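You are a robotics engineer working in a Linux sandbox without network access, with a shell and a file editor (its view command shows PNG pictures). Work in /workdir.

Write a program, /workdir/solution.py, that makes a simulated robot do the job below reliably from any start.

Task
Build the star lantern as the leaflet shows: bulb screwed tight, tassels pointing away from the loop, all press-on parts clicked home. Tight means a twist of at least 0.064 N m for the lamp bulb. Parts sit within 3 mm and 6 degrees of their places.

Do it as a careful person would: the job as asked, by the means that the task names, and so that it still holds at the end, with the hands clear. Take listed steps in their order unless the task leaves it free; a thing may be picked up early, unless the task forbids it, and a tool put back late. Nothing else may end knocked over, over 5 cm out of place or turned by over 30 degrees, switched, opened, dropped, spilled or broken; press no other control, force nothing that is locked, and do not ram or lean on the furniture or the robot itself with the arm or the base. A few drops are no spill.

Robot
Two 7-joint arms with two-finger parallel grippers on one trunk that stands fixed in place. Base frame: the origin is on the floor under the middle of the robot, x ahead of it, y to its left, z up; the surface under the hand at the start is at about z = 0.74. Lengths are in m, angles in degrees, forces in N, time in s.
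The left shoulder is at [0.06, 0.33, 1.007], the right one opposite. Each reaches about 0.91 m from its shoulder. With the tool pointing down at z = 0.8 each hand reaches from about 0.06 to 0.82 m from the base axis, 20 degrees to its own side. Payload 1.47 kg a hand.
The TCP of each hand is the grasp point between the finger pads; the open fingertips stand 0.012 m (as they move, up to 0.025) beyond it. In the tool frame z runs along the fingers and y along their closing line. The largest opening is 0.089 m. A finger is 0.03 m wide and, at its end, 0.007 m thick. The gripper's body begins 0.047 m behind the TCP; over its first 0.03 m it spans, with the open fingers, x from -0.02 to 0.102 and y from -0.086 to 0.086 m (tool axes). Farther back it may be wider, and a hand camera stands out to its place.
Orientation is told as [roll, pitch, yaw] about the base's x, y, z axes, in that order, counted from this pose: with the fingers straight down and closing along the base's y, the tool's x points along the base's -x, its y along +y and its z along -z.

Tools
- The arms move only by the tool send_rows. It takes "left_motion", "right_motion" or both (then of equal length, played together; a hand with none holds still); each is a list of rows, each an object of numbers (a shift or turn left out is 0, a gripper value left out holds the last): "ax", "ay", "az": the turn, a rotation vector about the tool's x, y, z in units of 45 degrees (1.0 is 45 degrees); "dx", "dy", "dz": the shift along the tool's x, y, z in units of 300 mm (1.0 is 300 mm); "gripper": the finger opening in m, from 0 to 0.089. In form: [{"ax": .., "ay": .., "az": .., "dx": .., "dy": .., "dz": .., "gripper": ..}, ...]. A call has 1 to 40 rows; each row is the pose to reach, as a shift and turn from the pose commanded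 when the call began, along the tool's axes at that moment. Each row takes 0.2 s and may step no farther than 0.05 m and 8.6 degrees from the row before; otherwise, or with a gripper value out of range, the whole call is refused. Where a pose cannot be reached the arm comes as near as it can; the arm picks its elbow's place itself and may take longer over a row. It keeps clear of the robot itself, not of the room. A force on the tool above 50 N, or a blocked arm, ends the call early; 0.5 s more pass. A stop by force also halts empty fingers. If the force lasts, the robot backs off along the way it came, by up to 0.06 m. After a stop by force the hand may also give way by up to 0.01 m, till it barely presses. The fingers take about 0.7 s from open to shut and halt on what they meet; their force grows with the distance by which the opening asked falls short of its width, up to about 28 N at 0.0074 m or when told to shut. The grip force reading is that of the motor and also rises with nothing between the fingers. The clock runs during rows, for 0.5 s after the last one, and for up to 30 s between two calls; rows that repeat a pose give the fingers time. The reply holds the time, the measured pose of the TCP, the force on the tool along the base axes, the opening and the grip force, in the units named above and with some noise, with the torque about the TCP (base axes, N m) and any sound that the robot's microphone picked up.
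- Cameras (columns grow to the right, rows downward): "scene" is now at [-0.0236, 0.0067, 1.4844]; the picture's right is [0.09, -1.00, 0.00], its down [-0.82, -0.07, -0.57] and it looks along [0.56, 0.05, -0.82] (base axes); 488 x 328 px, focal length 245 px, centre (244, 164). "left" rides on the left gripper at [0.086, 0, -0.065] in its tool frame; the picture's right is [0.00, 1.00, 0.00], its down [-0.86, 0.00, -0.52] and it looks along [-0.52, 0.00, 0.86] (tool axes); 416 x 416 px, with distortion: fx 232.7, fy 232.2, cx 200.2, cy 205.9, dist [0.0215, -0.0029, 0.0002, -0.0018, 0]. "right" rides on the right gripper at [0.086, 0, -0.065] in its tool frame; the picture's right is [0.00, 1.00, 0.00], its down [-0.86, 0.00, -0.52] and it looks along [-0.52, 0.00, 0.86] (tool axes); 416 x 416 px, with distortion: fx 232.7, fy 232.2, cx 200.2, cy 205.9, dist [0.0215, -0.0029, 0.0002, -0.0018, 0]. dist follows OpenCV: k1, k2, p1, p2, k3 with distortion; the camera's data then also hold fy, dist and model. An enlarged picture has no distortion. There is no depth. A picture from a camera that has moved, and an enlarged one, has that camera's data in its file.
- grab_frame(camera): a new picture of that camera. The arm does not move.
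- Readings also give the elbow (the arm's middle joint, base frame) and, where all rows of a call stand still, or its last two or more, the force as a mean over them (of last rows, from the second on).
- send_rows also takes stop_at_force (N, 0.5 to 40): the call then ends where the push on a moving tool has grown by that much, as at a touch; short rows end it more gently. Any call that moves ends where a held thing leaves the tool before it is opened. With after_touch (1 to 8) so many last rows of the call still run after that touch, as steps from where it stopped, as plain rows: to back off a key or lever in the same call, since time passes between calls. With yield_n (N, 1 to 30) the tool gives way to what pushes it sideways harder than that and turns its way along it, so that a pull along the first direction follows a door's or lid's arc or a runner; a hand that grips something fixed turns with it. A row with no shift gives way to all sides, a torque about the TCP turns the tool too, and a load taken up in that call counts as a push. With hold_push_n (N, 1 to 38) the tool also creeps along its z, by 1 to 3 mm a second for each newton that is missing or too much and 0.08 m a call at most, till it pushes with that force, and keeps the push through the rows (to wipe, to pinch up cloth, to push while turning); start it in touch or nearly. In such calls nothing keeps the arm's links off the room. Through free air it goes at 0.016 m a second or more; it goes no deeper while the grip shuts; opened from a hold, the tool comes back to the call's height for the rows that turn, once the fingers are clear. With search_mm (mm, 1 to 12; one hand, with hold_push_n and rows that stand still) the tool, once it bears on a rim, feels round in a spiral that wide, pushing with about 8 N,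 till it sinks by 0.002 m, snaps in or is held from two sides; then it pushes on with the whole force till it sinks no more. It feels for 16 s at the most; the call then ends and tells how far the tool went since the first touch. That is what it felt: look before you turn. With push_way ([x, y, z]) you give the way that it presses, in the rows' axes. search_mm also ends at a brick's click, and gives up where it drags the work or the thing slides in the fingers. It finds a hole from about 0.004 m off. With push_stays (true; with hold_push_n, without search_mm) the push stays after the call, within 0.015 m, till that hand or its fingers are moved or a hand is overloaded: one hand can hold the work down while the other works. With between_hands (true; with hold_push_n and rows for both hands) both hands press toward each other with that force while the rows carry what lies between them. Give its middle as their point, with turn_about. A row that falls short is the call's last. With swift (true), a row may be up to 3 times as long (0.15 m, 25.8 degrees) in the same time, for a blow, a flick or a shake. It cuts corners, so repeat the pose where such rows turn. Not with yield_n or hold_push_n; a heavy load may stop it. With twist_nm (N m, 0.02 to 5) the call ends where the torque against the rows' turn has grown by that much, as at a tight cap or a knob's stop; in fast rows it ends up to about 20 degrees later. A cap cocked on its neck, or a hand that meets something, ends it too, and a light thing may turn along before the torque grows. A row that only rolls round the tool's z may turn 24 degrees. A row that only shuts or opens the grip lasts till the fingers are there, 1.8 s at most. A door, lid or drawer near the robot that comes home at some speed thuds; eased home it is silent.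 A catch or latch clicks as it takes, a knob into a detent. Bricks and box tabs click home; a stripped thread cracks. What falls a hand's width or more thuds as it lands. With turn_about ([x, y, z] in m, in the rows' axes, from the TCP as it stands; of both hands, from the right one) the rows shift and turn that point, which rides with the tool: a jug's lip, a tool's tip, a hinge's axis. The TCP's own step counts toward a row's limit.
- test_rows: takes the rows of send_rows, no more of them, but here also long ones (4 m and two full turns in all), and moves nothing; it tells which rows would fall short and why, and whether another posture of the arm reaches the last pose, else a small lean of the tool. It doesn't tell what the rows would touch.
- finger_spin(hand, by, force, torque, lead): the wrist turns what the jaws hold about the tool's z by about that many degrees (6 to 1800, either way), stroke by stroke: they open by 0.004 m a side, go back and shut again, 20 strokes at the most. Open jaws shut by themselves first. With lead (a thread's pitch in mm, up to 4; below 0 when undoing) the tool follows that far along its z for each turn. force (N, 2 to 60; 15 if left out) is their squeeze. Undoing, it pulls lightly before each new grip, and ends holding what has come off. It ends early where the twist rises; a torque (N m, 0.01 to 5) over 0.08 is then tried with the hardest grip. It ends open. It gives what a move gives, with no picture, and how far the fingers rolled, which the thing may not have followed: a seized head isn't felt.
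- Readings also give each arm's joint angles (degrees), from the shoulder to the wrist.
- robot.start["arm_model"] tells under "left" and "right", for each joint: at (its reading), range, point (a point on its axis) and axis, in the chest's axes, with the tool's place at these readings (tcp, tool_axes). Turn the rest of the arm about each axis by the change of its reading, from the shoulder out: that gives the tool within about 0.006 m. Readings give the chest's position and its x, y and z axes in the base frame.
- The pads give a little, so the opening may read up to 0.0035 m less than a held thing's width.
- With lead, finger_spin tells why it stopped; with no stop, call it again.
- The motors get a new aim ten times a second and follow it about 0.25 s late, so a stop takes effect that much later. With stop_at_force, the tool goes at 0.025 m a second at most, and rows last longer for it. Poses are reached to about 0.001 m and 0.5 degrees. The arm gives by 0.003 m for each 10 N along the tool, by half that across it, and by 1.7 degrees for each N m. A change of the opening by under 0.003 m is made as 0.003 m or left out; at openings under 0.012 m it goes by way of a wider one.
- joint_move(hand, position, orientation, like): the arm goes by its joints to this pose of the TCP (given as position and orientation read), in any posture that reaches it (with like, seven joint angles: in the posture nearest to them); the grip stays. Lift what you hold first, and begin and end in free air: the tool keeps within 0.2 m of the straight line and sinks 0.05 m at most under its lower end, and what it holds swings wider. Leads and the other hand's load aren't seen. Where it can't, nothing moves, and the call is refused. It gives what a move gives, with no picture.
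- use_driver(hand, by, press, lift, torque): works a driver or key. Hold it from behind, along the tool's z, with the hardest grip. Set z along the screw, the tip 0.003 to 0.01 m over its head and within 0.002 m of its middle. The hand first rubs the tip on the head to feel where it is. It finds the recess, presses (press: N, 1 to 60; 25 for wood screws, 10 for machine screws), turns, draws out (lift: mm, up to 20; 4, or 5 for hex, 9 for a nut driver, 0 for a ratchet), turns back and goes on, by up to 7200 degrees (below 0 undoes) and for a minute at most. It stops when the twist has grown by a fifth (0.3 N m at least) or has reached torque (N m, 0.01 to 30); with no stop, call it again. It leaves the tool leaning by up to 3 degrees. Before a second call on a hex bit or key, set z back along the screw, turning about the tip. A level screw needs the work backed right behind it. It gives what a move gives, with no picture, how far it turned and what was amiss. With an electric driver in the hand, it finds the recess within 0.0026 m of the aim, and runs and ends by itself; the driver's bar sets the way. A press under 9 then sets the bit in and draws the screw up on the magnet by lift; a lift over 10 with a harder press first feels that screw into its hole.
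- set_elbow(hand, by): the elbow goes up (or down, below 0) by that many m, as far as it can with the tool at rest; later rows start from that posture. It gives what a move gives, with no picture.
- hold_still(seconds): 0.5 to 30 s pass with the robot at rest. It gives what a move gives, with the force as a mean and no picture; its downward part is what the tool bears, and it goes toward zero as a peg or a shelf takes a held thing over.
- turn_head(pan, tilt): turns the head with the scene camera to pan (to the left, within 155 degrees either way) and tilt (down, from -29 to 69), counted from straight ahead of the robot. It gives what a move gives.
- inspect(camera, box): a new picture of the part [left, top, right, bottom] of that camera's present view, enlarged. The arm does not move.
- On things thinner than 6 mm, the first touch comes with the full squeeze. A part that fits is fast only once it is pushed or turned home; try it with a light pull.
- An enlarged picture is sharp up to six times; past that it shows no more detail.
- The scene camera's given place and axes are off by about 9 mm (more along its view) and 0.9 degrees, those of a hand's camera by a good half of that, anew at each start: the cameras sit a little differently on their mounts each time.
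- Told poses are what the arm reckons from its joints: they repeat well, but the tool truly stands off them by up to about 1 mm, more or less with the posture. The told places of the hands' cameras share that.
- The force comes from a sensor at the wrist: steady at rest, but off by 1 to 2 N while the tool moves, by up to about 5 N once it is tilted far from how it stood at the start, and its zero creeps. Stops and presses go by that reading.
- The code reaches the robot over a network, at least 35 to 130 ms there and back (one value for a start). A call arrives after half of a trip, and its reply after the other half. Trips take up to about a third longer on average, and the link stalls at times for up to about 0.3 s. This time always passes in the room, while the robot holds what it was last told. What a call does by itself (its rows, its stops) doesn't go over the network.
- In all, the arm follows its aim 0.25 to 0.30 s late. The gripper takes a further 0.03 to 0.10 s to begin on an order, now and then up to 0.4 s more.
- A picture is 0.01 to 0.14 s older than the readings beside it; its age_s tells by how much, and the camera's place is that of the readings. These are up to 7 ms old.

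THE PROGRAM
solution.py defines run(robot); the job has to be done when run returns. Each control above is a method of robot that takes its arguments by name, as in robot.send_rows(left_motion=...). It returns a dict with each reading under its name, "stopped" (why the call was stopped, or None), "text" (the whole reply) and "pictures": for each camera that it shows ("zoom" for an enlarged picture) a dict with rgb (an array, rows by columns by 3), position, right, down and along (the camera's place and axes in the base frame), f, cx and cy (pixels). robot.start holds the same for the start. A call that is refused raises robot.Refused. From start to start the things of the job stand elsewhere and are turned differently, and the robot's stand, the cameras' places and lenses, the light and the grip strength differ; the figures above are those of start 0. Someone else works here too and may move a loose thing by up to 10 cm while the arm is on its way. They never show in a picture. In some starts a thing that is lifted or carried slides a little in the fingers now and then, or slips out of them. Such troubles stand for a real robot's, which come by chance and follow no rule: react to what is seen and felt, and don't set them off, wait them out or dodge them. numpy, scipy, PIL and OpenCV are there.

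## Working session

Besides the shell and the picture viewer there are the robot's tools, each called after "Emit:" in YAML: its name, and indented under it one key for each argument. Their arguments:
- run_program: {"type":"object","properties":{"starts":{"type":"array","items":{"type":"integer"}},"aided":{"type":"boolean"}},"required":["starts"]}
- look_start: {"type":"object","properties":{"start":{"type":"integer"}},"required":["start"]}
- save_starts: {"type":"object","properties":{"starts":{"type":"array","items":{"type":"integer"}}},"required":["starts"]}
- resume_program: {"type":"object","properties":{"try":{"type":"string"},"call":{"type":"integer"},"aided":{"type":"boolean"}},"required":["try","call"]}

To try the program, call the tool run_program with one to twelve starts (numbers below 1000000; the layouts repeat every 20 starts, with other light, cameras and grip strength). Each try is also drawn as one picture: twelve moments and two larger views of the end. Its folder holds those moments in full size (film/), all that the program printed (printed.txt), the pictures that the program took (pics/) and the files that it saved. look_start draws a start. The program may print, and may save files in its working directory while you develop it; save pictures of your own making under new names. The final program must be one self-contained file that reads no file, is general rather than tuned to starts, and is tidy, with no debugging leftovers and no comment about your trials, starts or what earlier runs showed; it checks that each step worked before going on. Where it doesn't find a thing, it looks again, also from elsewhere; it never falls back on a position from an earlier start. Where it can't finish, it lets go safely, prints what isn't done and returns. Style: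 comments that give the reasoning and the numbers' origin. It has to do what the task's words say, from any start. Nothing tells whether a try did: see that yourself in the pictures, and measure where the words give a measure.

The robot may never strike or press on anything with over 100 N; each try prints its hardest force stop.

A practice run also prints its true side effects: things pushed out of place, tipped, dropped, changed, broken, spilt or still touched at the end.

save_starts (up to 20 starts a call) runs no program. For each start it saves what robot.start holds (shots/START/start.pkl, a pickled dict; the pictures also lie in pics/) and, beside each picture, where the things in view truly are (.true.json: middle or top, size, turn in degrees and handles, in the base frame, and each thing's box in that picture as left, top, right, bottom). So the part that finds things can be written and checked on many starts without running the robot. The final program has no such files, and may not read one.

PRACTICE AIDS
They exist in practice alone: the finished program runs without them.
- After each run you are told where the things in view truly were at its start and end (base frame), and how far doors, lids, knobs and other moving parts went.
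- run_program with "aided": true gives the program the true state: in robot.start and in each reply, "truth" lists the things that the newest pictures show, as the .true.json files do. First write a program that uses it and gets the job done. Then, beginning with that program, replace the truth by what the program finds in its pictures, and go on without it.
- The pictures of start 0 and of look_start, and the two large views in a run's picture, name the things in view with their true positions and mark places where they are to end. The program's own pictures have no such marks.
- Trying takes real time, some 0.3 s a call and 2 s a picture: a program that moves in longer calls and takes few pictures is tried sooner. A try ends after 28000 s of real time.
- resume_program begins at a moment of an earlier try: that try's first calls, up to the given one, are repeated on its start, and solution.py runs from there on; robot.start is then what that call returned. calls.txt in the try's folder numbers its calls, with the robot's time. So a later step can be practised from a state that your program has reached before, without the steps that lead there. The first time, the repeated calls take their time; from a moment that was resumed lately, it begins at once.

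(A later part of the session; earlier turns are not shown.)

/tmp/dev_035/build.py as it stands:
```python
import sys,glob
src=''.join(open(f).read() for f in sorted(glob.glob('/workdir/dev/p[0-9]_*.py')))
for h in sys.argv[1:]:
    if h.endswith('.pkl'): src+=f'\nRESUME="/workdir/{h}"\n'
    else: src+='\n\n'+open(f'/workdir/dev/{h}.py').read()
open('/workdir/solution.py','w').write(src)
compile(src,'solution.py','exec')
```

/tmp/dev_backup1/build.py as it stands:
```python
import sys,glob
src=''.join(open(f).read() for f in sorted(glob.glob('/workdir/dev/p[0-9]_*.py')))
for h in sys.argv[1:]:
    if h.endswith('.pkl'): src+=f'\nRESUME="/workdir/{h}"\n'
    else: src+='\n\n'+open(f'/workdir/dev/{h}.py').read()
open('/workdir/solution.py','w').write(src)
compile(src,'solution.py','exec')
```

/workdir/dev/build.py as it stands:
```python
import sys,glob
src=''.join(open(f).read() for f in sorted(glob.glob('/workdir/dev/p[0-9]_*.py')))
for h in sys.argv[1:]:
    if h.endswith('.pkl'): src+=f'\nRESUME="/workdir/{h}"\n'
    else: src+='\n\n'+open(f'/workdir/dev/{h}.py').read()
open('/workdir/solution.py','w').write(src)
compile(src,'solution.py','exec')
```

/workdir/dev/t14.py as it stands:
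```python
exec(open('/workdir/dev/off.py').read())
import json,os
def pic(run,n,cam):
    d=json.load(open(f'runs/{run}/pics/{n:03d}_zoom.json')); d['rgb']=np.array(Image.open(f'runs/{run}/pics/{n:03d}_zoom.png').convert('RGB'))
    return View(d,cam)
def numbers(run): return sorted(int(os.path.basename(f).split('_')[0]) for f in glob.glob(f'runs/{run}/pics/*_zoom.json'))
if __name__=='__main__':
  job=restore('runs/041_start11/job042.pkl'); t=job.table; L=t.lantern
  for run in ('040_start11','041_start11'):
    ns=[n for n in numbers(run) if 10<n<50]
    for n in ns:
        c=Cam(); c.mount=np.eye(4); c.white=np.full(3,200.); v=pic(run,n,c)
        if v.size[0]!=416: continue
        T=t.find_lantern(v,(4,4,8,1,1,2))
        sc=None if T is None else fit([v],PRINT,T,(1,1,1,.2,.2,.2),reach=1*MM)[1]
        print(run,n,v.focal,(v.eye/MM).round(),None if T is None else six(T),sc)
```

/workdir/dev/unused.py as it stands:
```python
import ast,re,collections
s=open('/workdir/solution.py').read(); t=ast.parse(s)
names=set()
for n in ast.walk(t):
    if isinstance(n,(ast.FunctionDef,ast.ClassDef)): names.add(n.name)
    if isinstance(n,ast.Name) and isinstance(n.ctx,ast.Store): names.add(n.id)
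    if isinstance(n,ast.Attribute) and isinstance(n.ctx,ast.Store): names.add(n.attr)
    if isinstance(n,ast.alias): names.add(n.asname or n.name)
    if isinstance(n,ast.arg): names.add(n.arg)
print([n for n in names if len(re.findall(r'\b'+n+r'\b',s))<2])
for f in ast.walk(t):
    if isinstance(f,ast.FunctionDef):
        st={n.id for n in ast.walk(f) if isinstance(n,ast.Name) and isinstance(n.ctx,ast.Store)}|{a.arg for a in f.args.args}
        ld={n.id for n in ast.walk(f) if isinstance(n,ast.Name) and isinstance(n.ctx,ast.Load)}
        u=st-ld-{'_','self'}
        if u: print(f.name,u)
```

Emit:
run_program:
  starts: [5,14,9,17,7]
  aided: true

```text
start 5: the program ran to its end; ended at 1094 s after 613 calls; force stops 0; side effects: none; picture: runs/051_start5/film.png
truly, at the start (base frame, m): lantern back middle [0.49, 0.001, 0.766], turned -89.0 degrees; star slat middle [0.432, 0.198, 0.752], turned -3.0 degrees; star slat middle [0.44, 0.254, 0.757], turned 1.0 degrees; star slat middle [0.424, 0.299, 0.757], turned 0.0 degrees; star slat middle [0.433, 0.351, 0.757], turned -6.0 degrees; star slat middle [0.471, 0.454, 0.743], turned 3.0 degrees; spacer bead middle [0.588, -0.19, 0.749], turned -110.0 degrees; rosette middle [0.381, -0.219, 0.748], turned -144.0 degrees; rosette middle [0.583, -0.261, 0.748], turned -167.0 degrees; rosette middle [0.454, -0.203, 0.748], turned 57.0 degrees; rosette middle [0.296, 0.085, 0.75], turned -166.0 degrees; rosette middle [0.454, -0.433, 0.748], turned 4.0 degrees; lamp bulb middle [0.245, -0.122, 0.752], turned 93.0 degrees; lamp shade middle [0.384, -0.316, 0.764], turned 47.0 degrees; centre star middle [0.564, -0.415, 0.747], turned -124.0 degrees; tassel middle [0.28, -0.32, 0.749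], turned 83.0 degrees
truly, at the end (base frame, m): lantern back middle [0.437, 0.004, 0.766], turned 87.0 degrees; star slat middle [0.434, -0.032, 0.753], turned -21.0 degrees; star slat middle [0.481, 0.024, 0.759], turned 123.0 degrees; star slat middle [0.41, 0.006, 0.765], turned 87.0 degrees; star slat middle [0.478, -0.021, 0.771], turned 51.0 degrees; star slat middle [0.438, 0.04, 0.777], turned 15.0 degrees; spacer bead middle [0.324, 0.01, 0.765], turned 53.0 degrees; rosette middle [0.416, 0.124, 0.777], turned 178.0 degrees; rosette middle [0.403, -0.113, 0.783], turned -153.0 degrees; rosette middle [0.545, -0.075, 0.77], turned 57.0 degrees; rosette middle [0.323, 0.01, 0.789], turned -63.0 degrees; rosette middle [0.553, 0.071, 0.789], turned -33.0 degrees; lamp bulb middle [0.448, 0.003, 0.774], turned -38.0 degrees; lamp shade middle [0.448, 0.003, 0.782], turned 153.0 degrees; centre star middle [0.45, 0.005, 0.812], turned -57.0 degrees; tassel middle [0.613, 0.025, 0.753], turned 88.0 degrees
shade: the shade slipped out of the fingers
bead: the lantern is not where it was
slat 5: the slat slipped out of the fingers
tassel 1: the tassel has to be laid down anew first
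tassel 2: the tassel has to be laid down anew first
The lantern is built.

start 14: the program ran to its end; ended at 1052 s after 576 calls; force stops 0; side effects: none; picture: runs/051_start14/film.png
truly, at the start (base frame, m): lantern back middle [0.529, 0.15, 0.766], turned -90.0 degrees; star slat middle [0.441, 0.33, 0.743], turned -1.0 degrees; star slat middle [0.481, 0.412, 0.757], turned 4.0 degrees; star slat middle [0.487, 0.465, 0.757], turned 0.0 degrees; star slat middle [0.49, 0.5, 0.757], turned 1.0 degrees; star slat middle [0.521, 0.599, 0.743], turned 0.0 degrees; spacer bead middle [0.644, -0.224, 0.749], turned -2.0 degrees; rosette middle [0.59, -0.139, 0.748], turned -54.0 degrees; rosette middle [0.571, -0.238, 0.748], turned 17.0 degrees; rosette middle [0.358, -0.115, 0.748], turned -130.0 degrees; rosette middle [0.404, -0.17, 0.748], turned -177.0 degrees; rosette middle [0.301, -0.042, 0.748], turned -176.0 degrees; lamp bulb middle [0.282, 0.036, 0.752], turned 32.0 degrees; lamp shade middle [0.71, -0.108, 0.764], turned -163.0 degrees; centre star middle [0.417, -0.385, 0.747], turned 108.0 degrees; tassel middle [0.563, -0.384, 0.749], turned -14.0 degrees
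truly, at the end (base frame, m): lantern back middle [0.514, 0.148, 0.766], turned 154.0 degrees; star slat middle [0.547, 0.131, 0.753], turned -134.0 degrees; star slat middle [0.512, 0.195, 0.759], turned -170.0 degrees; star slat middle [0.503, 0.123, 0.765], turned 154.0 degrees; star slat middle [0.553, 0.176, 0.771], turned 118.0 degrees; star slat middle [0.481, 0.164, 0.777], turned -98.0 degrees; spacer bead middle [0.465, 0.045, 0.765], turned -29.0 degrees; rosette middle [0.63, 0.216, 0.77], turned 64.0 degrees; rosette middle [0.498, 0.281, 0.789], turned 123.0 degrees; rosette middle [0.395, 0.175, 0.777], turned -25.0 degrees; rosette middle [0.609, 0.071, 0.783], turned 94.0 degrees; rosette middle [0.464, 0.045, 0.789], turned 154.0 degrees; lamp bulb middle [0.519, 0.158, 0.774], turned -20.0 degrees; lamp shade middle [0.519, 0.158, 0.782], turned 62.0 degrees; centre star middle [0.517, 0.158, 0.812], turned 82.0 degrees; tassel middle [0.617, 0.291, 0.753], turned 155.0 degrees
slat 1: the slat 1 is not seen in its place
tassel 2: the tassel has to be laid down anew first
The lantern is built.

start 9: the program ran to its end; ended at 1134 s after 617 calls; force stops 0; side effects: none; picture: runs/051_start9/film.png
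truly, at the start (base frame, m): lantern back middle [0.629, -0.05, 0.766], turned -90.0 degrees; star slat middle [0.626, 0.154, 0.757], turned -3.0 degrees; star slat middle [0.574, 0.203, 0.757], turned 0.0 degrees; star slat middle [0.587, 0.265, 0.757], turned 0.0 degrees; star slat middle [0.591, 0.302, 0.757], turned 0.0 degrees; star slat middle [0.591, 0.397, 0.748], turned -5.0 degrees; spacer bead middle [0.572, -0.266, 0.749], turned -84.0 degrees; rosette middle [0.729, -0.548, 0.748], turned -11.0 degrees; rosette middle [0.628, -0.576, 0.748], turned -85.0 degrees; rosette middle [0.514, -0.263, 0.748], turned 48.0 degrees; rosette middle [0.594, -0.366, 0.748], turned 138.0 degrees; rosette middle [0.789, -0.257, 0.748], turned 57.0 degrees; lamp bulb middle [0.442, -0.102, 0.754], turned 49.0 degrees; lamp shade middle [0.451, -0.358, 0.764], turned 31.0 degrees; centre star middle [0.788, -0.342, 0.747], turned -172.0 degrees; tassel middle [0.418, -0.212, 0.751], turned 132.0 degrees
truly, at the end (base frame, m): lantern back middle [0.611, -0.048, 0.766], turned 54.0 degrees; star slat middle [0.588, -0.076, 0.753], turned -54.0 degrees; star slat middle [0.658, -0.055, 0.759], turned -90.0 degrees; star slat middle [0.589, -0.031, 0.765], turned -126.0 degrees; star slat middle [0.631, -0.09, 0.771], turned 18.0 degrees; star slat middle [0.632, -0.017, 0.777], turned -19.0 degrees; spacer bead middle [0.519, 0.02, 0.765], turned -4.0 degrees; rosette middle [0.518, -0.127, 0.783], turned 84.0 degrees; rosette middle [0.744, -0.055, 0.789], turned -127.0 degrees; rosette middle [0.519, 0.02, 0.789], turned 114.0 degrees; rosette middle [0.659, 0.065, 0.777], turned 83.0 degrees; rosette middle [0.657, -0.173, 0.77], turned 54.0 degrees; lamp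 bulb middle [0.619, -0.054, 0.774], turned -121.0 degrees; lamp shade middle [0.619, -0.054, 0.782], turned -35.0 degrees; centre star middle [0.62, -0.056, 0.812], turned -162.0 degrees; tassel middle [0.733, -0.175, 0.753], turned 53.0 degrees
slat 5: the slat has to be laid down anew first
slat 5: the slat has to be laid down anew first
tassel 2: the tassel has to be laid down anew first
The lantern is built.

start 17: the program ran to its end; ended at 919 s after 504 calls; force stops 0; side effects: none; picture: runs/051_start17/film.png
truly, at the start (base frame, m): lantern back middle [0.479, 0.1, 0.766], turned -90.0 degrees; star slat middle [0.39, 0.31, 0.757], turned 8.0 degrees; star slat middle [0.428, 0.368, 0.757], turned 0.0 degrees; star slat middle [0.437, 0.415, 0.757], turned 0.0 degrees; star slat middle [0.433, 0.463, 0.757], turned -1.0 degrees; star slat middle [0.463, 0.544, 0.751], turned 13.0 degrees; spacer bead middle [0.265, -0.307, 0.749], turned 1.0 degrees; rosette middle [0.621, -0.137, 0.748], turned -27.0 degrees; rosette middle [0.417, -0.081, 0.748], turned 31.0 degrees; rosette middle [0.488, -0.319, 0.748], turned 65.0 degrees; rosette middle [0.278, -0.394, 0.748], turned -136.0 degrees; rosette middle [0.397, -0.327, 0.748], turned -49.0 degrees; lamp bulb middle [0.321, -0.339, 0.752], turned -3.0 degrees; lamp shade middle [0.438, -0.227, 0.764], turned -6.0 degrees; centre star middle [0.286, -0.124, 0.747], turned 114.0 degrees; tassel middle [0.35, -0.236, 0.749], turned -27.0 degrees
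truly, at the end (base frame, m): lantern back middle [0.465, 0.111, 0.766], turned 7.0 degrees; star slat middle [0.429, 0.108, 0.753], turned 79.0 degrees; star slat middle [0.492, 0.072, 0.759], turned 43.0 degrees; star slat middle [0.462, 0.138, 0.765], turned 7.0 degrees; star slat middle [0.447, 0.067, 0.771], turned -29.0 degrees; star slat middle [0.501, 0.117, 0.777], turned 116.0 degrees; rosette middle [0.406, -0.01, 0.77], turned -22.0 degrees; rosette middle [0.451, 0.224, 0.789], turned -142.0 degrees; rosette middle [0.58, 0.153, 0.777], turned -173.0 degrees; rosette middle [0.552, 0.009, 0.789], turned 8.0 degrees; rosette middle [0.344, 0.123, 0.783], turned -52.0 degrees; lamp shade middle [0.466, 0.1, 0.782], turned -99.0 degrees; centre star middle [0.466, 0.102, 0.812], turned 7.0 degrees; tassel middle [0.457, -0.065, 0.753], turned 8.0 degrees; tassel middle [0.515, -0.058, 0.753], turned 5.0 degrees
bulb: the bulb has to be laid down anew first
The lantern is built.

start 7: the program ran to its end; ended at 1058 s after 567 calls; force stops 0; side effects: none; picture: runs/051_start7/film.png
truly, at the start (base frame, m): lantern back middle [0.579, 0.05, 0.766], turned -90.0 degrees; star slat middle [0.49, 0.272, 0.757], turned -4.0 degrees; star slat middle [0.533, 0.321, 0.757], turned 0.0 degrees; star slat middle [0.537, 0.365, 0.757], turned 0.0 degrees; star slat middle [0.567, 0.402, 0.757], turned 0.0 degrees; star slat middle [0.614, 0.5, 0.743], turned -22.0 degrees; spacer bead middle [0.587, -0.215, 0.749], turned 45.0 degrees; rosette middle [0.483, -0.17, 0.748], turned 15.0 degrees; rosette middle [0.6, -0.427, 0.748], turned -160.0 degrees; rosette middle [0.44, -0.266, 0.748], turned -161.0 degrees; rosette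 middle [0.767, -0.196, 0.748], turned 108.0 degrees; rosette middle [0.534, -0.268, 0.748], turned 69.0 degrees; lamp bulb middle [0.639, -0.294, 0.752], turned -37.0 degrees; lamp shade middle [0.781, -0.277, 0.764], turned 177.0 degrees; centre star middle [0.37, -0.202, 0.747], turned 116.0 degrees; tassel middle [0.434, -0.361, 0.749], turned -174.0 degrees
truly, at the end (base frame, m): lantern back middle [0.55, 0.042, 0.766], turned 135.0 degrees; star slat middle [0.576, 0.015, 0.753], turned -152.0 degrees; star slat middle [0.563, 0.088, 0.759], turned 172.0 degrees; star slat middle [0.53, 0.022, 0.765], turned -44.0 degrees; star slat middle [0.595, 0.056, 0.771], turned 99.0 degrees; star slat middle [0.523, 0.067, 0.777], turned 63.0 degrees; spacer bead middle [0.47, -0.04, 0.765], turned -3.0 degrees; rosette middle [0.47, -0.039, 0.789], turned -45.0 degrees; rosette middle [0.576, 0.173, 0.789], turned -44.0 degrees; rosette middle [0.615, -0.062, 0.783], turned 136.0 degrees; rosette middle [0.446, 0.106, 0.777], turned 105.0 degrees; rosette middle [0.681, 0.07, 0.77], turned -165.0 degrees; lamp bulb middle [0.558, 0.05, 0.774], turned 144.0 degrees; lamp shade middle [0.558, 0.05, 0.782], turned 135.0 degrees; centre star middle [0.556, 0.051, 0.812], turned 63.0 degrees; tassel middle [0.694, 0.144, 0.753], turned 135.0 degrees
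slat 1: the slat slipped out of the fingers
tassel 2: the tassel has to be laid down anew first
The lantern is built.
```

```bash
cd /workdir && python dev/build.py && python dev/unused.py; awk 'length>120' solution.py; wc -l solution.py; cp solution.py keep/v3.py; grep -n "truth\|pickle\|open(" solution.py | head
```

```text
[]
outline {'eye'}
2060 solution.py
```

Emit:
run_program:
  starts: [136,138,123,131,153]

```text
start 136: the program ran to its end; ended at 798 s after 489 calls; force stops 0; side effects: none; picture: runs/052_start136/film.png
truly, at the start (base frame, m): lantern back middle [0.529, -0.009, 0.766], turned 0.0 degrees; star slat middle [0.511, 0.214, 0.757], turned -4.0 degrees; star slat middle [0.517, 0.277, 0.757], turned -3.0 degrees; star slat middle [0.487, 0.315, 0.757], turned 0.0 degrees; star slat middle [0.515, 0.357, 0.757], turned 2.0 degrees; star slat middle [0.524, 0.409, 0.757], turned 4.0 degrees; spacer bead middle [0.34, -0.081, 0.751], turned -107.0 degrees; rosette middle [0.631, -0.249, 0.748], turned 123.0 degrees; rosette middle [0.557, -0.277, 0.748], turned -70.0 degrees; rosette middle [0.514, -0.396, 0.748], turned 171.0 degrees; rosette middle [0.328, -0.15, 0.75], turned -58.0 degrees; rosette middle [0.315, -0.473, 0.748], turned -64.0 degrees; lamp bulb middle [0.633, -0.198, 0.752], turned -58.0 degrees; lamp shade middle [0.485, -0.459, 0.764], turned -8.0 degrees; centre star middle [0.6, -0.469, 0.747], turned -159.0 degrees; tassel middle [0.486, -0.245, 0.749], turned -164.0 degrees
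truly, at the end (base frame, m): lantern back middle [0.485, 0.026, 0.766], turned -1.0 degrees; star slat middle [0.449, 0.027, 0.753], turned -109.0 degrees; star slat middle [0.507, -0.016, 0.759], turned 35.0 degrees; star slat middle [0.485, 0.054, 0.765], turned -1.0 degrees; star slat middle [0.462, -0.015, 0.771], turned -37.0 degrees; star slat middle [0.522, 0.027, 0.777], turned -73.0 degrees; spacer bead middle [0.487, 0.14, 0.765], turned 130.0 degrees; rosette middle [0.604, 0.052, 0.777], turned 149.0 degrees; rosette middle [0.41, -0.085, 0.77], turned -61.0 degrees; rosette middle [0.367, 0.055, 0.783], turned -120.0 degrees; rosette middle [0.487, 0.14, 0.789], turned -150.0 degrees; rosette middle [0.557, -0.087, 0.789], turned 30.0 degrees; lamp bulb middle [0.485, 0.015, 0.774], turned -64.0 degrees; lamp shade middle [0.485, 0.015, 0.782], turned -75.0 degrees; centre star middle [0.486, 0.013, 0.812], turned -145.0 degrees; tassel middle [0.453, -0.147, 0.753], turned -1.0 degrees
slat 4: the slat slipped out of the fingers
The lantern is built.

start 138: the program ran to its end; ended at 1068 s after 551 calls; force stops 0; side effects: none; picture: runs/052_start138/film.png
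truly, at the start (base frame, m): lantern back middle [0.57, 0.091, 0.766], turned -178.0 degrees; star slat middle [0.586, 0.286, 0.757], turned 2.0 degrees; star slat middle [0.591, 0.329, 0.757], turned 2.0 degrees; star slat middle [0.587, 0.365, 0.757], turned 0.0 degrees; star slat middle [0.583, 0.41, 0.757], turned 4.0 degrees; star slat middle [0.577, 0.497, 0.743], turned -5.0 degrees; spacer bead middle [0.536, -0.166, 0.749], turned -170.0 degrees; rosette middle [0.738, -0.232, 0.748], turned 136.0 degrees; rosette middle [0.505, -0.22, 0.748], turned 26.0 degrees; rosette middle [0.434, -0.347, 0.748], turned -66.0 degrees; rosette middle [0.64, -0.288, 0.748], turned 116.0 degrees; rosette middle [0.606, -0.153, 0.748], turned -104.0 degrees; lamp bulb middle [0.73, -0.316, 0.752], turned 59.0 degrees; lamp shade middle [0.775, -0.133, 0.765], turned -99.0 degrees; centre star middle [0.604, -0.396, 0.747], turned 75.0 degrees; tassel middle [0.503, -0.307, 0.749], turned 148.0 degrees
truly, at the end (base frame, m): lantern back middle [0.568, 0.093, 0.766], turned 177.0 degrees; star slat middle [0.605, 0.09, 0.753], turned 68.0 degrees; star slat middle [0.549, 0.137, 0.759], turned 33.0 degrees; star slat middle [0.567, 0.066, 0.765], turned -3.0 degrees; star slat middle [0.593, 0.134, 0.771], turned -39.0 degrees; star slat middle [0.532, 0.095, 0.777], turned -76.0 degrees; spacer bead middle [0.561, -0.02, 0.765], turned -176.0 degrees; rosette middle [0.448, 0.073, 0.777], turned -153.0 degrees; rosette middle [0.648, 0.201, 0.77], turned 147.0 degrees; rosette middle [0.502, 0.21, 0.789], turned 57.0 degrees; rosette middle [0.685, 0.058, 0.783], turned 57.0 degrees; rosette middle [0.561, -0.021, 0.789], turned -93.0 degrees; lamp shade middle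 [0.569, 0.104, 0.782], turned -54.0 degrees; centre star middle [0.569, 0.102, 0.812], turned 176.0 degrees; tassel middle [0.608, 0.265, 0.753], turned 177.0 degrees; tassel middle [0.549, 0.269, 0.753], turned 176.0 degrees
shade: the shade has to be laid down anew first
tassel 1: the tassel has to be laid down anew first
tassel 2: the tassel has to be laid down anew first
The lantern is built.

start 123: the program ran to its end; ended at 889 s after 495 calls; force stops 0; side effects: none; picture: runs/052_start123/film.png
truly, at the start (base frame, m): lantern back middle [0.479, -0.043, 0.766], turned -167.0 degrees; star slat middle [0.429, 0.177, 0.757], turned 0.0 degrees; star slat middle [0.436, 0.218, 0.757], turned 0.0 degrees; star slat middle [0.437, 0.265, 0.757], turned 0.0 degrees; star slat middle [0.391, 0.301, 0.757], turned 0.0 degrees; star slat middle [0.396, 0.375, 0.755], turned -15.0 degrees; spacer bead middle [0.286, -0.282, 0.749], turned 66.0 degrees; rosette middle [0.29, -0.446, 0.748], turned -170.0 degrees; rosette middle [0.454, -0.314, 0.748], turned -126.0 degrees; rosette middle [0.563, -0.518, 0.748], turned 90.0 degrees; rosette middle [0.506, -0.481, 0.748], turned 169.0 degrees; rosette middle [0.257, -0.127, 0.75], turned -99.0 degrees; lamp bulb middle [0.278, -0.346, 0.752], turned 154.0 degrees; lamp shade middle [0.408, -0.449, 0.764], turned -140.0 degrees; centre star middle [0.352, -0.539, 0.747], turned -62.0 degrees; tassel middle [0.646, -0.37, 0.749], turned 28.0 degrees
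truly, at the end (base frame, m): lantern back middle [0.478, -0.039, 0.766], turned -168.0 degrees; star slat middle [0.515, -0.032, 0.753], turned 84.0 degrees; star slat middle [0.447, -0.002, 0.759], turned 48.0 degrees; star slat middle [0.484, -0.066, 0.765], turned 12.0 degrees; star slat middle [0.491, 0.008, 0.771], turned -24.0 degrees; star slat middle [0.443, -0.048, 0.777], turned -59.0 degrees; rosette middle [0.6, -0.041, 0.783], turned -48.0 degrees; rosette middle [0.527, 0.086, 0.77], turned -167.0 degrees; rosette middle [0.383, 0.055, 0.789], turned -138.0 degrees; rosette middle [0.368, -0.091, 0.777], turned -108.0 degrees; rosette middle [0.503, -0.15, 0.789], turned -138.0 degrees; lamp shade middle [0.476, -0.028, 0.782], turned 176.0 degrees; centre star middle [0.477, -0.026, 0.812], turned -24.0 degrees; tassel middle [0.412, 0.125, 0.753], turned -167.0 degrees; tassel middle [0.47, 0.137, 0.753], turned -167.0 degrees
slat 5: the slat has to be laid down anew first
The lantern is built.

start 131: the program ran to its end; ended at 815 s after 462 calls; force stops 0; side effects: none; picture: runs/052_start131/film.png
truly, at the start (base frame, m): lantern back middle [0.529, 0.05, 0.766], turned -90.0 degrees; star slat middle [0.479, 0.277, 0.757], turned 0.0 degrees; star slat middle [0.483, 0.321, 0.757], turned 0.0 degrees; star slat middle [0.487, 0.365, 0.757], turned 0.0 degrees; star slat middle [0.451, 0.399, 0.757], turned 1.0 degrees; star slat middle [0.437, 0.493, 0.743], turned 11.0 degrees; spacer bead middle [0.678, -0.293, 0.749], turned -106.0 degrees; rosette middle [0.532, -0.287, 0.748], turned -172.0 degrees; rosette middle [0.672, -0.157, 0.748], turned -84.0 degrees; rosette middle [0.316, -0.306, 0.748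], turned 139.0 degrees; rosette middle [0.334, 0.13, 0.75], turned 65.0 degrees; rosette middle [0.436, -0.369, 0.748], turned 177.0 degrees; lamp bulb middle [0.441, -0.316, 0.752], turned 12.0 degrees; lamp shade middle [0.64, -0.241, 0.764], turned -178.0 degrees; centre star middle [0.495, -0.205, 0.747], turned -169.0 degrees; tassel middle [0.369, -0.221, 0.749], turned 84.0 degrees
truly, at the end (base frame, m): lantern back middle [0.528, 0.052, 0.766], turned -90.0 degrees; star slat middle [0.529, 0.089, 0.753], turned -18.0 degrees; star slat middle [0.487, 0.029, 0.759], turned -54.0 degrees; star slat middle [0.556, 0.051, 0.765], turned 90.0 degrees; star slat middle [0.487, 0.075, 0.771], turned -126.0 degrees; star slat middle [0.529, 0.015, 0.777], turned 18.0 degrees; rosette middle [0.555, -0.067, 0.777], turned -150.0 degrees; rosette middle [0.417, 0.126, 0.77], turned -29.0 degrees; rosette middle [0.557, 0.17, 0.783], turned 59.0 degrees; rosette middle [0.642, 0.051, 0.789], turned -30.0 degrees; rosette middle [0.416, -0.021, 0.789], turned -121.0 degrees; lamp shade middle [0.517, 0.052, 0.782], turned -90.0 degrees; centre star middle [0.518, 0.05, 0.812], turned -163.0 degrees; tassel middle [0.355, 0.083, 0.753], turned -91.0 degrees; tassel middle [0.354, 0.023, 0.753], turned -90.0 degrees
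The lantern is built.

start 153: the program ran to its end; ended at 841 s after 479 calls; force stops 0; side effects: none; picture: runs/052_start153/film.png
truly, at the start (base frame, m): lantern back middle [0.529, 0.05, 0.766], turned -90.0 degrees; star slat middle [0.482, 0.243, 0.743], turned 1.0 degrees; star slat middle [0.491, 0.287, 0.757], turned 2.0 degrees; star slat middle [0.479, 0.351, 0.757], turned 0.0 degrees; star slat middle [0.484, 0.408, 0.757], turned -4.0 degrees; star slat middle [0.518, 0.471, 0.757], turned -4.0 degrees; spacer bead middle [0.357, -0.314, 0.749], turned -35.0 degrees; rosette middle [0.497, -0.171, 0.748], turned 98.0 degrees; rosette middle [0.385, -0.182, 0.748], turned 179.0 degrees; rosette middle [0.406, -0.257, 0.748], turned -103.0 degrees; rosette middle [0.565, -0.226, 0.748], turned -115.0 degrees; rosette middle [0.325, -0.049, 0.75], turned -178.0 degrees; lamp bulb middle [0.394, -0.129, 0.752], turned -2.0 degrees; lamp shade middle [0.556, -0.307, 0.764], turned 40.0 degrees; centre star middle [0.29, -0.156, 0.747], turned -38.0 degrees; tassel middle [0.647, -0.216, 0.749], turned 156.0 degrees
truly, at the end (base frame, m): lantern back middle [0.53, 0.052, 0.766], turned -90.0 degrees; star slat middle [0.532, 0.089, 0.753], turned -18.0 degrees; star slat middle [0.488, 0.029, 0.759], turned -54.0 degrees; star slat middle [0.558, 0.051, 0.765], turned -90.0 degrees; star slat middle [0.488, 0.074, 0.771], turned -126.0 degrees; star slat middle [0.531, 0.015, 0.777], turned 18.0 degrees; rosette middle [0.418, 0.125, 0.77], turned 121.0 degrees; rosette middle [0.558, -0.067, 0.777], turned 150.0 degrees; rosette middle [0.418, -0.022, 0.789], turned -90.0 degrees; rosette middle [0.558, 0.17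, 0.783], turned 0.0 degrees; rosette middle [0.644, 0.052, 0.789], turned -90.0 degrees; lamp bulb middle [0.519, 0.052, 0.774], turned 98.0 degrees; lamp shade middle [0.519, 0.052, 0.782], turned -90.0 degrees; centre star middle [0.517, 0.053, 0.812], turned 54.0 degrees; tassel middle [0.356, 0.082, 0.753], turned -90.0 degrees; tassel middle [0.356, 0.022, 0.753], turned -90.0 degrees
The lantern is built.
```

View /workdir/runs/052_start136/film.png

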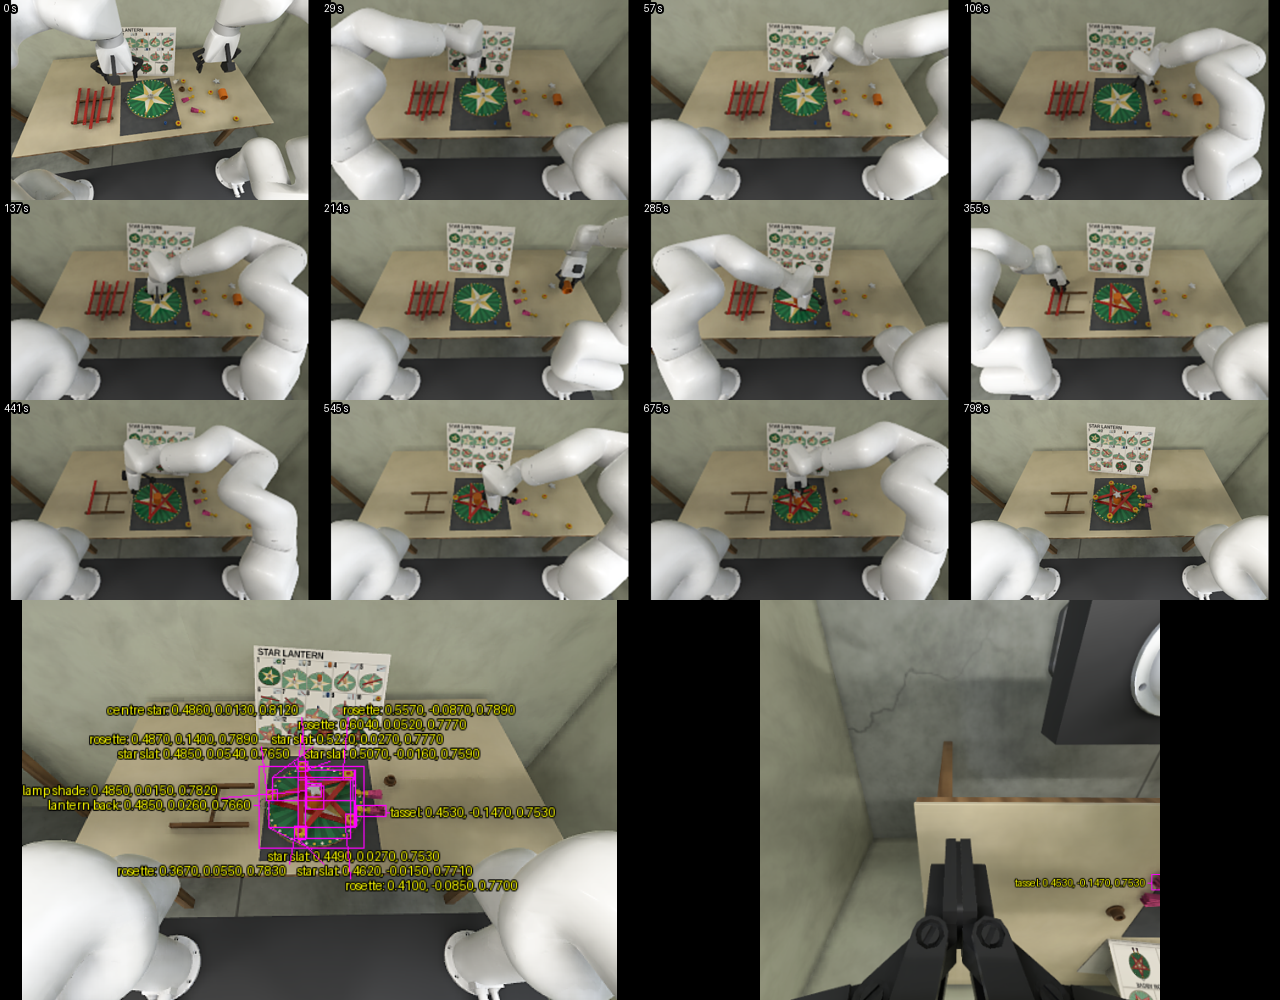

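```bash
cd /workdir && cmp solution.py keep/v3.py && ls runs/052_start136 && ls runs/052_start136/film && cat runs/052_start136/printed.txt
```

```text
calls.txt
film
film.png
pics
printed.txt
solution.py
00_0s.png
01_29s.png
02_57s.png
03_106s.png
04_137s.png
05_214s.png
06_285s.png
07_355s.png
08_441s.png
09_545s.png
10_675s.png
11_798s.png
slat 4: the slat slipped out of the fingers
The lantern is built.
```

```bash
cd /workdir; ls runs/052_start136/pics | wc -l; ls runs/052_start136/pics | tail -12; sed -n 1,75p runs/052_start136/calls.txt | cut -c1-130; cat dev/t15.py; cat dev/t19.py
```

```text
244
496_zoom.json
496_zoom.png
500_zoom.json
500_zoom.png
506_zoom.json
506_zoom.png
507_zoom.json
507_zoom.png
510_zoom.json
510_zoom.png
521_zoom.json
521_zoom.png
1 0.1 s inspect
2 0.1 s inspect
3 0.2 s inspect
4 3.2 s joint_move
5 6.8 s joint_move
6 8.0 s turn_head
7 8.0 s inspect
8 8.1 s inspect
9 8.7 s inspect
10 11.6 s joint_move
11 14.2 s joint_move
12 14.3 s inspect
13 18.2 s joint_move
14 18.3 s inspect
15 22.3 s joint_move
16 22.4 s inspect
17 26.5 s joint_move
18 26.6 s inspect
19 29.5 s joint_move
20 29.5 s inspect
21 36.7 s joint_move
22 39.3 s joint_move
23 42.7 s joint_move
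24 45.8 s joint_move
25 45.8 s inspect
26 48.8 s joint_move
27 48.9 s inspect
28 52.9 s joint_move
29 52.9 s inspect
30 57.1 s joint_move
31 57.2 s inspect
32 60.1 s joint_move
33 60.2 s inspect
34 66.6 s joint_move
35 69.2 s joint_move
36 69.2 s inspect
37 69.9 s inspect
38 70.0 s inspect
39 70.0 s inspect
40 95.2 s send_rows
41 98.1 s joint_move
42 98.2 s inspect
43 99.7 s send_rows
44 101.0 s send_rows
45 101.0 s inspect
46 102.0 s send_rows
47 106.3 s send_rows
48 107.3 s send_rows
49 108.8 s send_rows
50 110.9 s joint_move
51 112.7 s joint_move
52 114.4 s joint_move
53 115.4 s joint_move
54 115.5 s inspect
55 115.6 s inspect
56 118.0 s joint_move
57 118.0 s inspect
58 118.2 s inspect
59 119.8 s send_rows
60 123.0 s send_rows
61 124.0 s send_rows
62 125.6 s send_rows
63 125.7 s inspect
64 127.0 s send_rows
65 128.3 s joint_move
66 130.5 s joint_move
67 131.4 s joint_move
68 131.5 s inspect
69 132.6 s send_rows
70 137.0 s send_rows
71 156.6 s finger_spin
72 191.4 s finger_spin
73 192.7 s send_rows
74 192.7 s inspect
75 195.0 s send_rows
# contact sheet of a plain run's pictures: RUN from to [step] [cols] [width]
exec(open('/workdir/dev/off.py').read())
import os
run,a,b=sys.argv[1],int(sys.argv[2]),int(sys.argv[3]); k,cols,w=(list(map(int,sys.argv[4:]))+[1,6,208][len(sys.argv)-4:])
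fs=sorted(glob.glob(f'runs/{run}/pics/*_zoom.png'),key=lambda f:int(os.path.basename(f).split('_')[0]))
fs=[f for f in fs if a<=int(os.path.basename(f).split('_')[0])<=b][::k]
sheet([label(cv2.resize(np.array(Image.open(f).convert('RGB')),(w,w),interpolation=cv2.INTER_AREA),os.path.basename(f).split('_')[0]) for f in fs],cols)
print(len(fs))
__name__='x'
exec(open('/workdir/dev/t14.py').read())
job=restore('runs/041_start11/job042.pkl'); t=job.table; t.measured=False
run=sys.argv[1]
for n in [n for n in numbers(run) if int(sys.argv[2])<n<int(sys.argv[3])]:
    c=Cam(); c.mount=np.eye(4); c.white=np.full(3,200.); v=pic(run,n,c)
    if v.size[0]!=416 or v.focal>300: continue
    T=t.find_lantern(v,(4,4,8,1,1,2),np.arange(-14,15,7)*MM)
    if T is not None: print(n,six(T).round(1),round(heading(T[:,0])%72,1))
```

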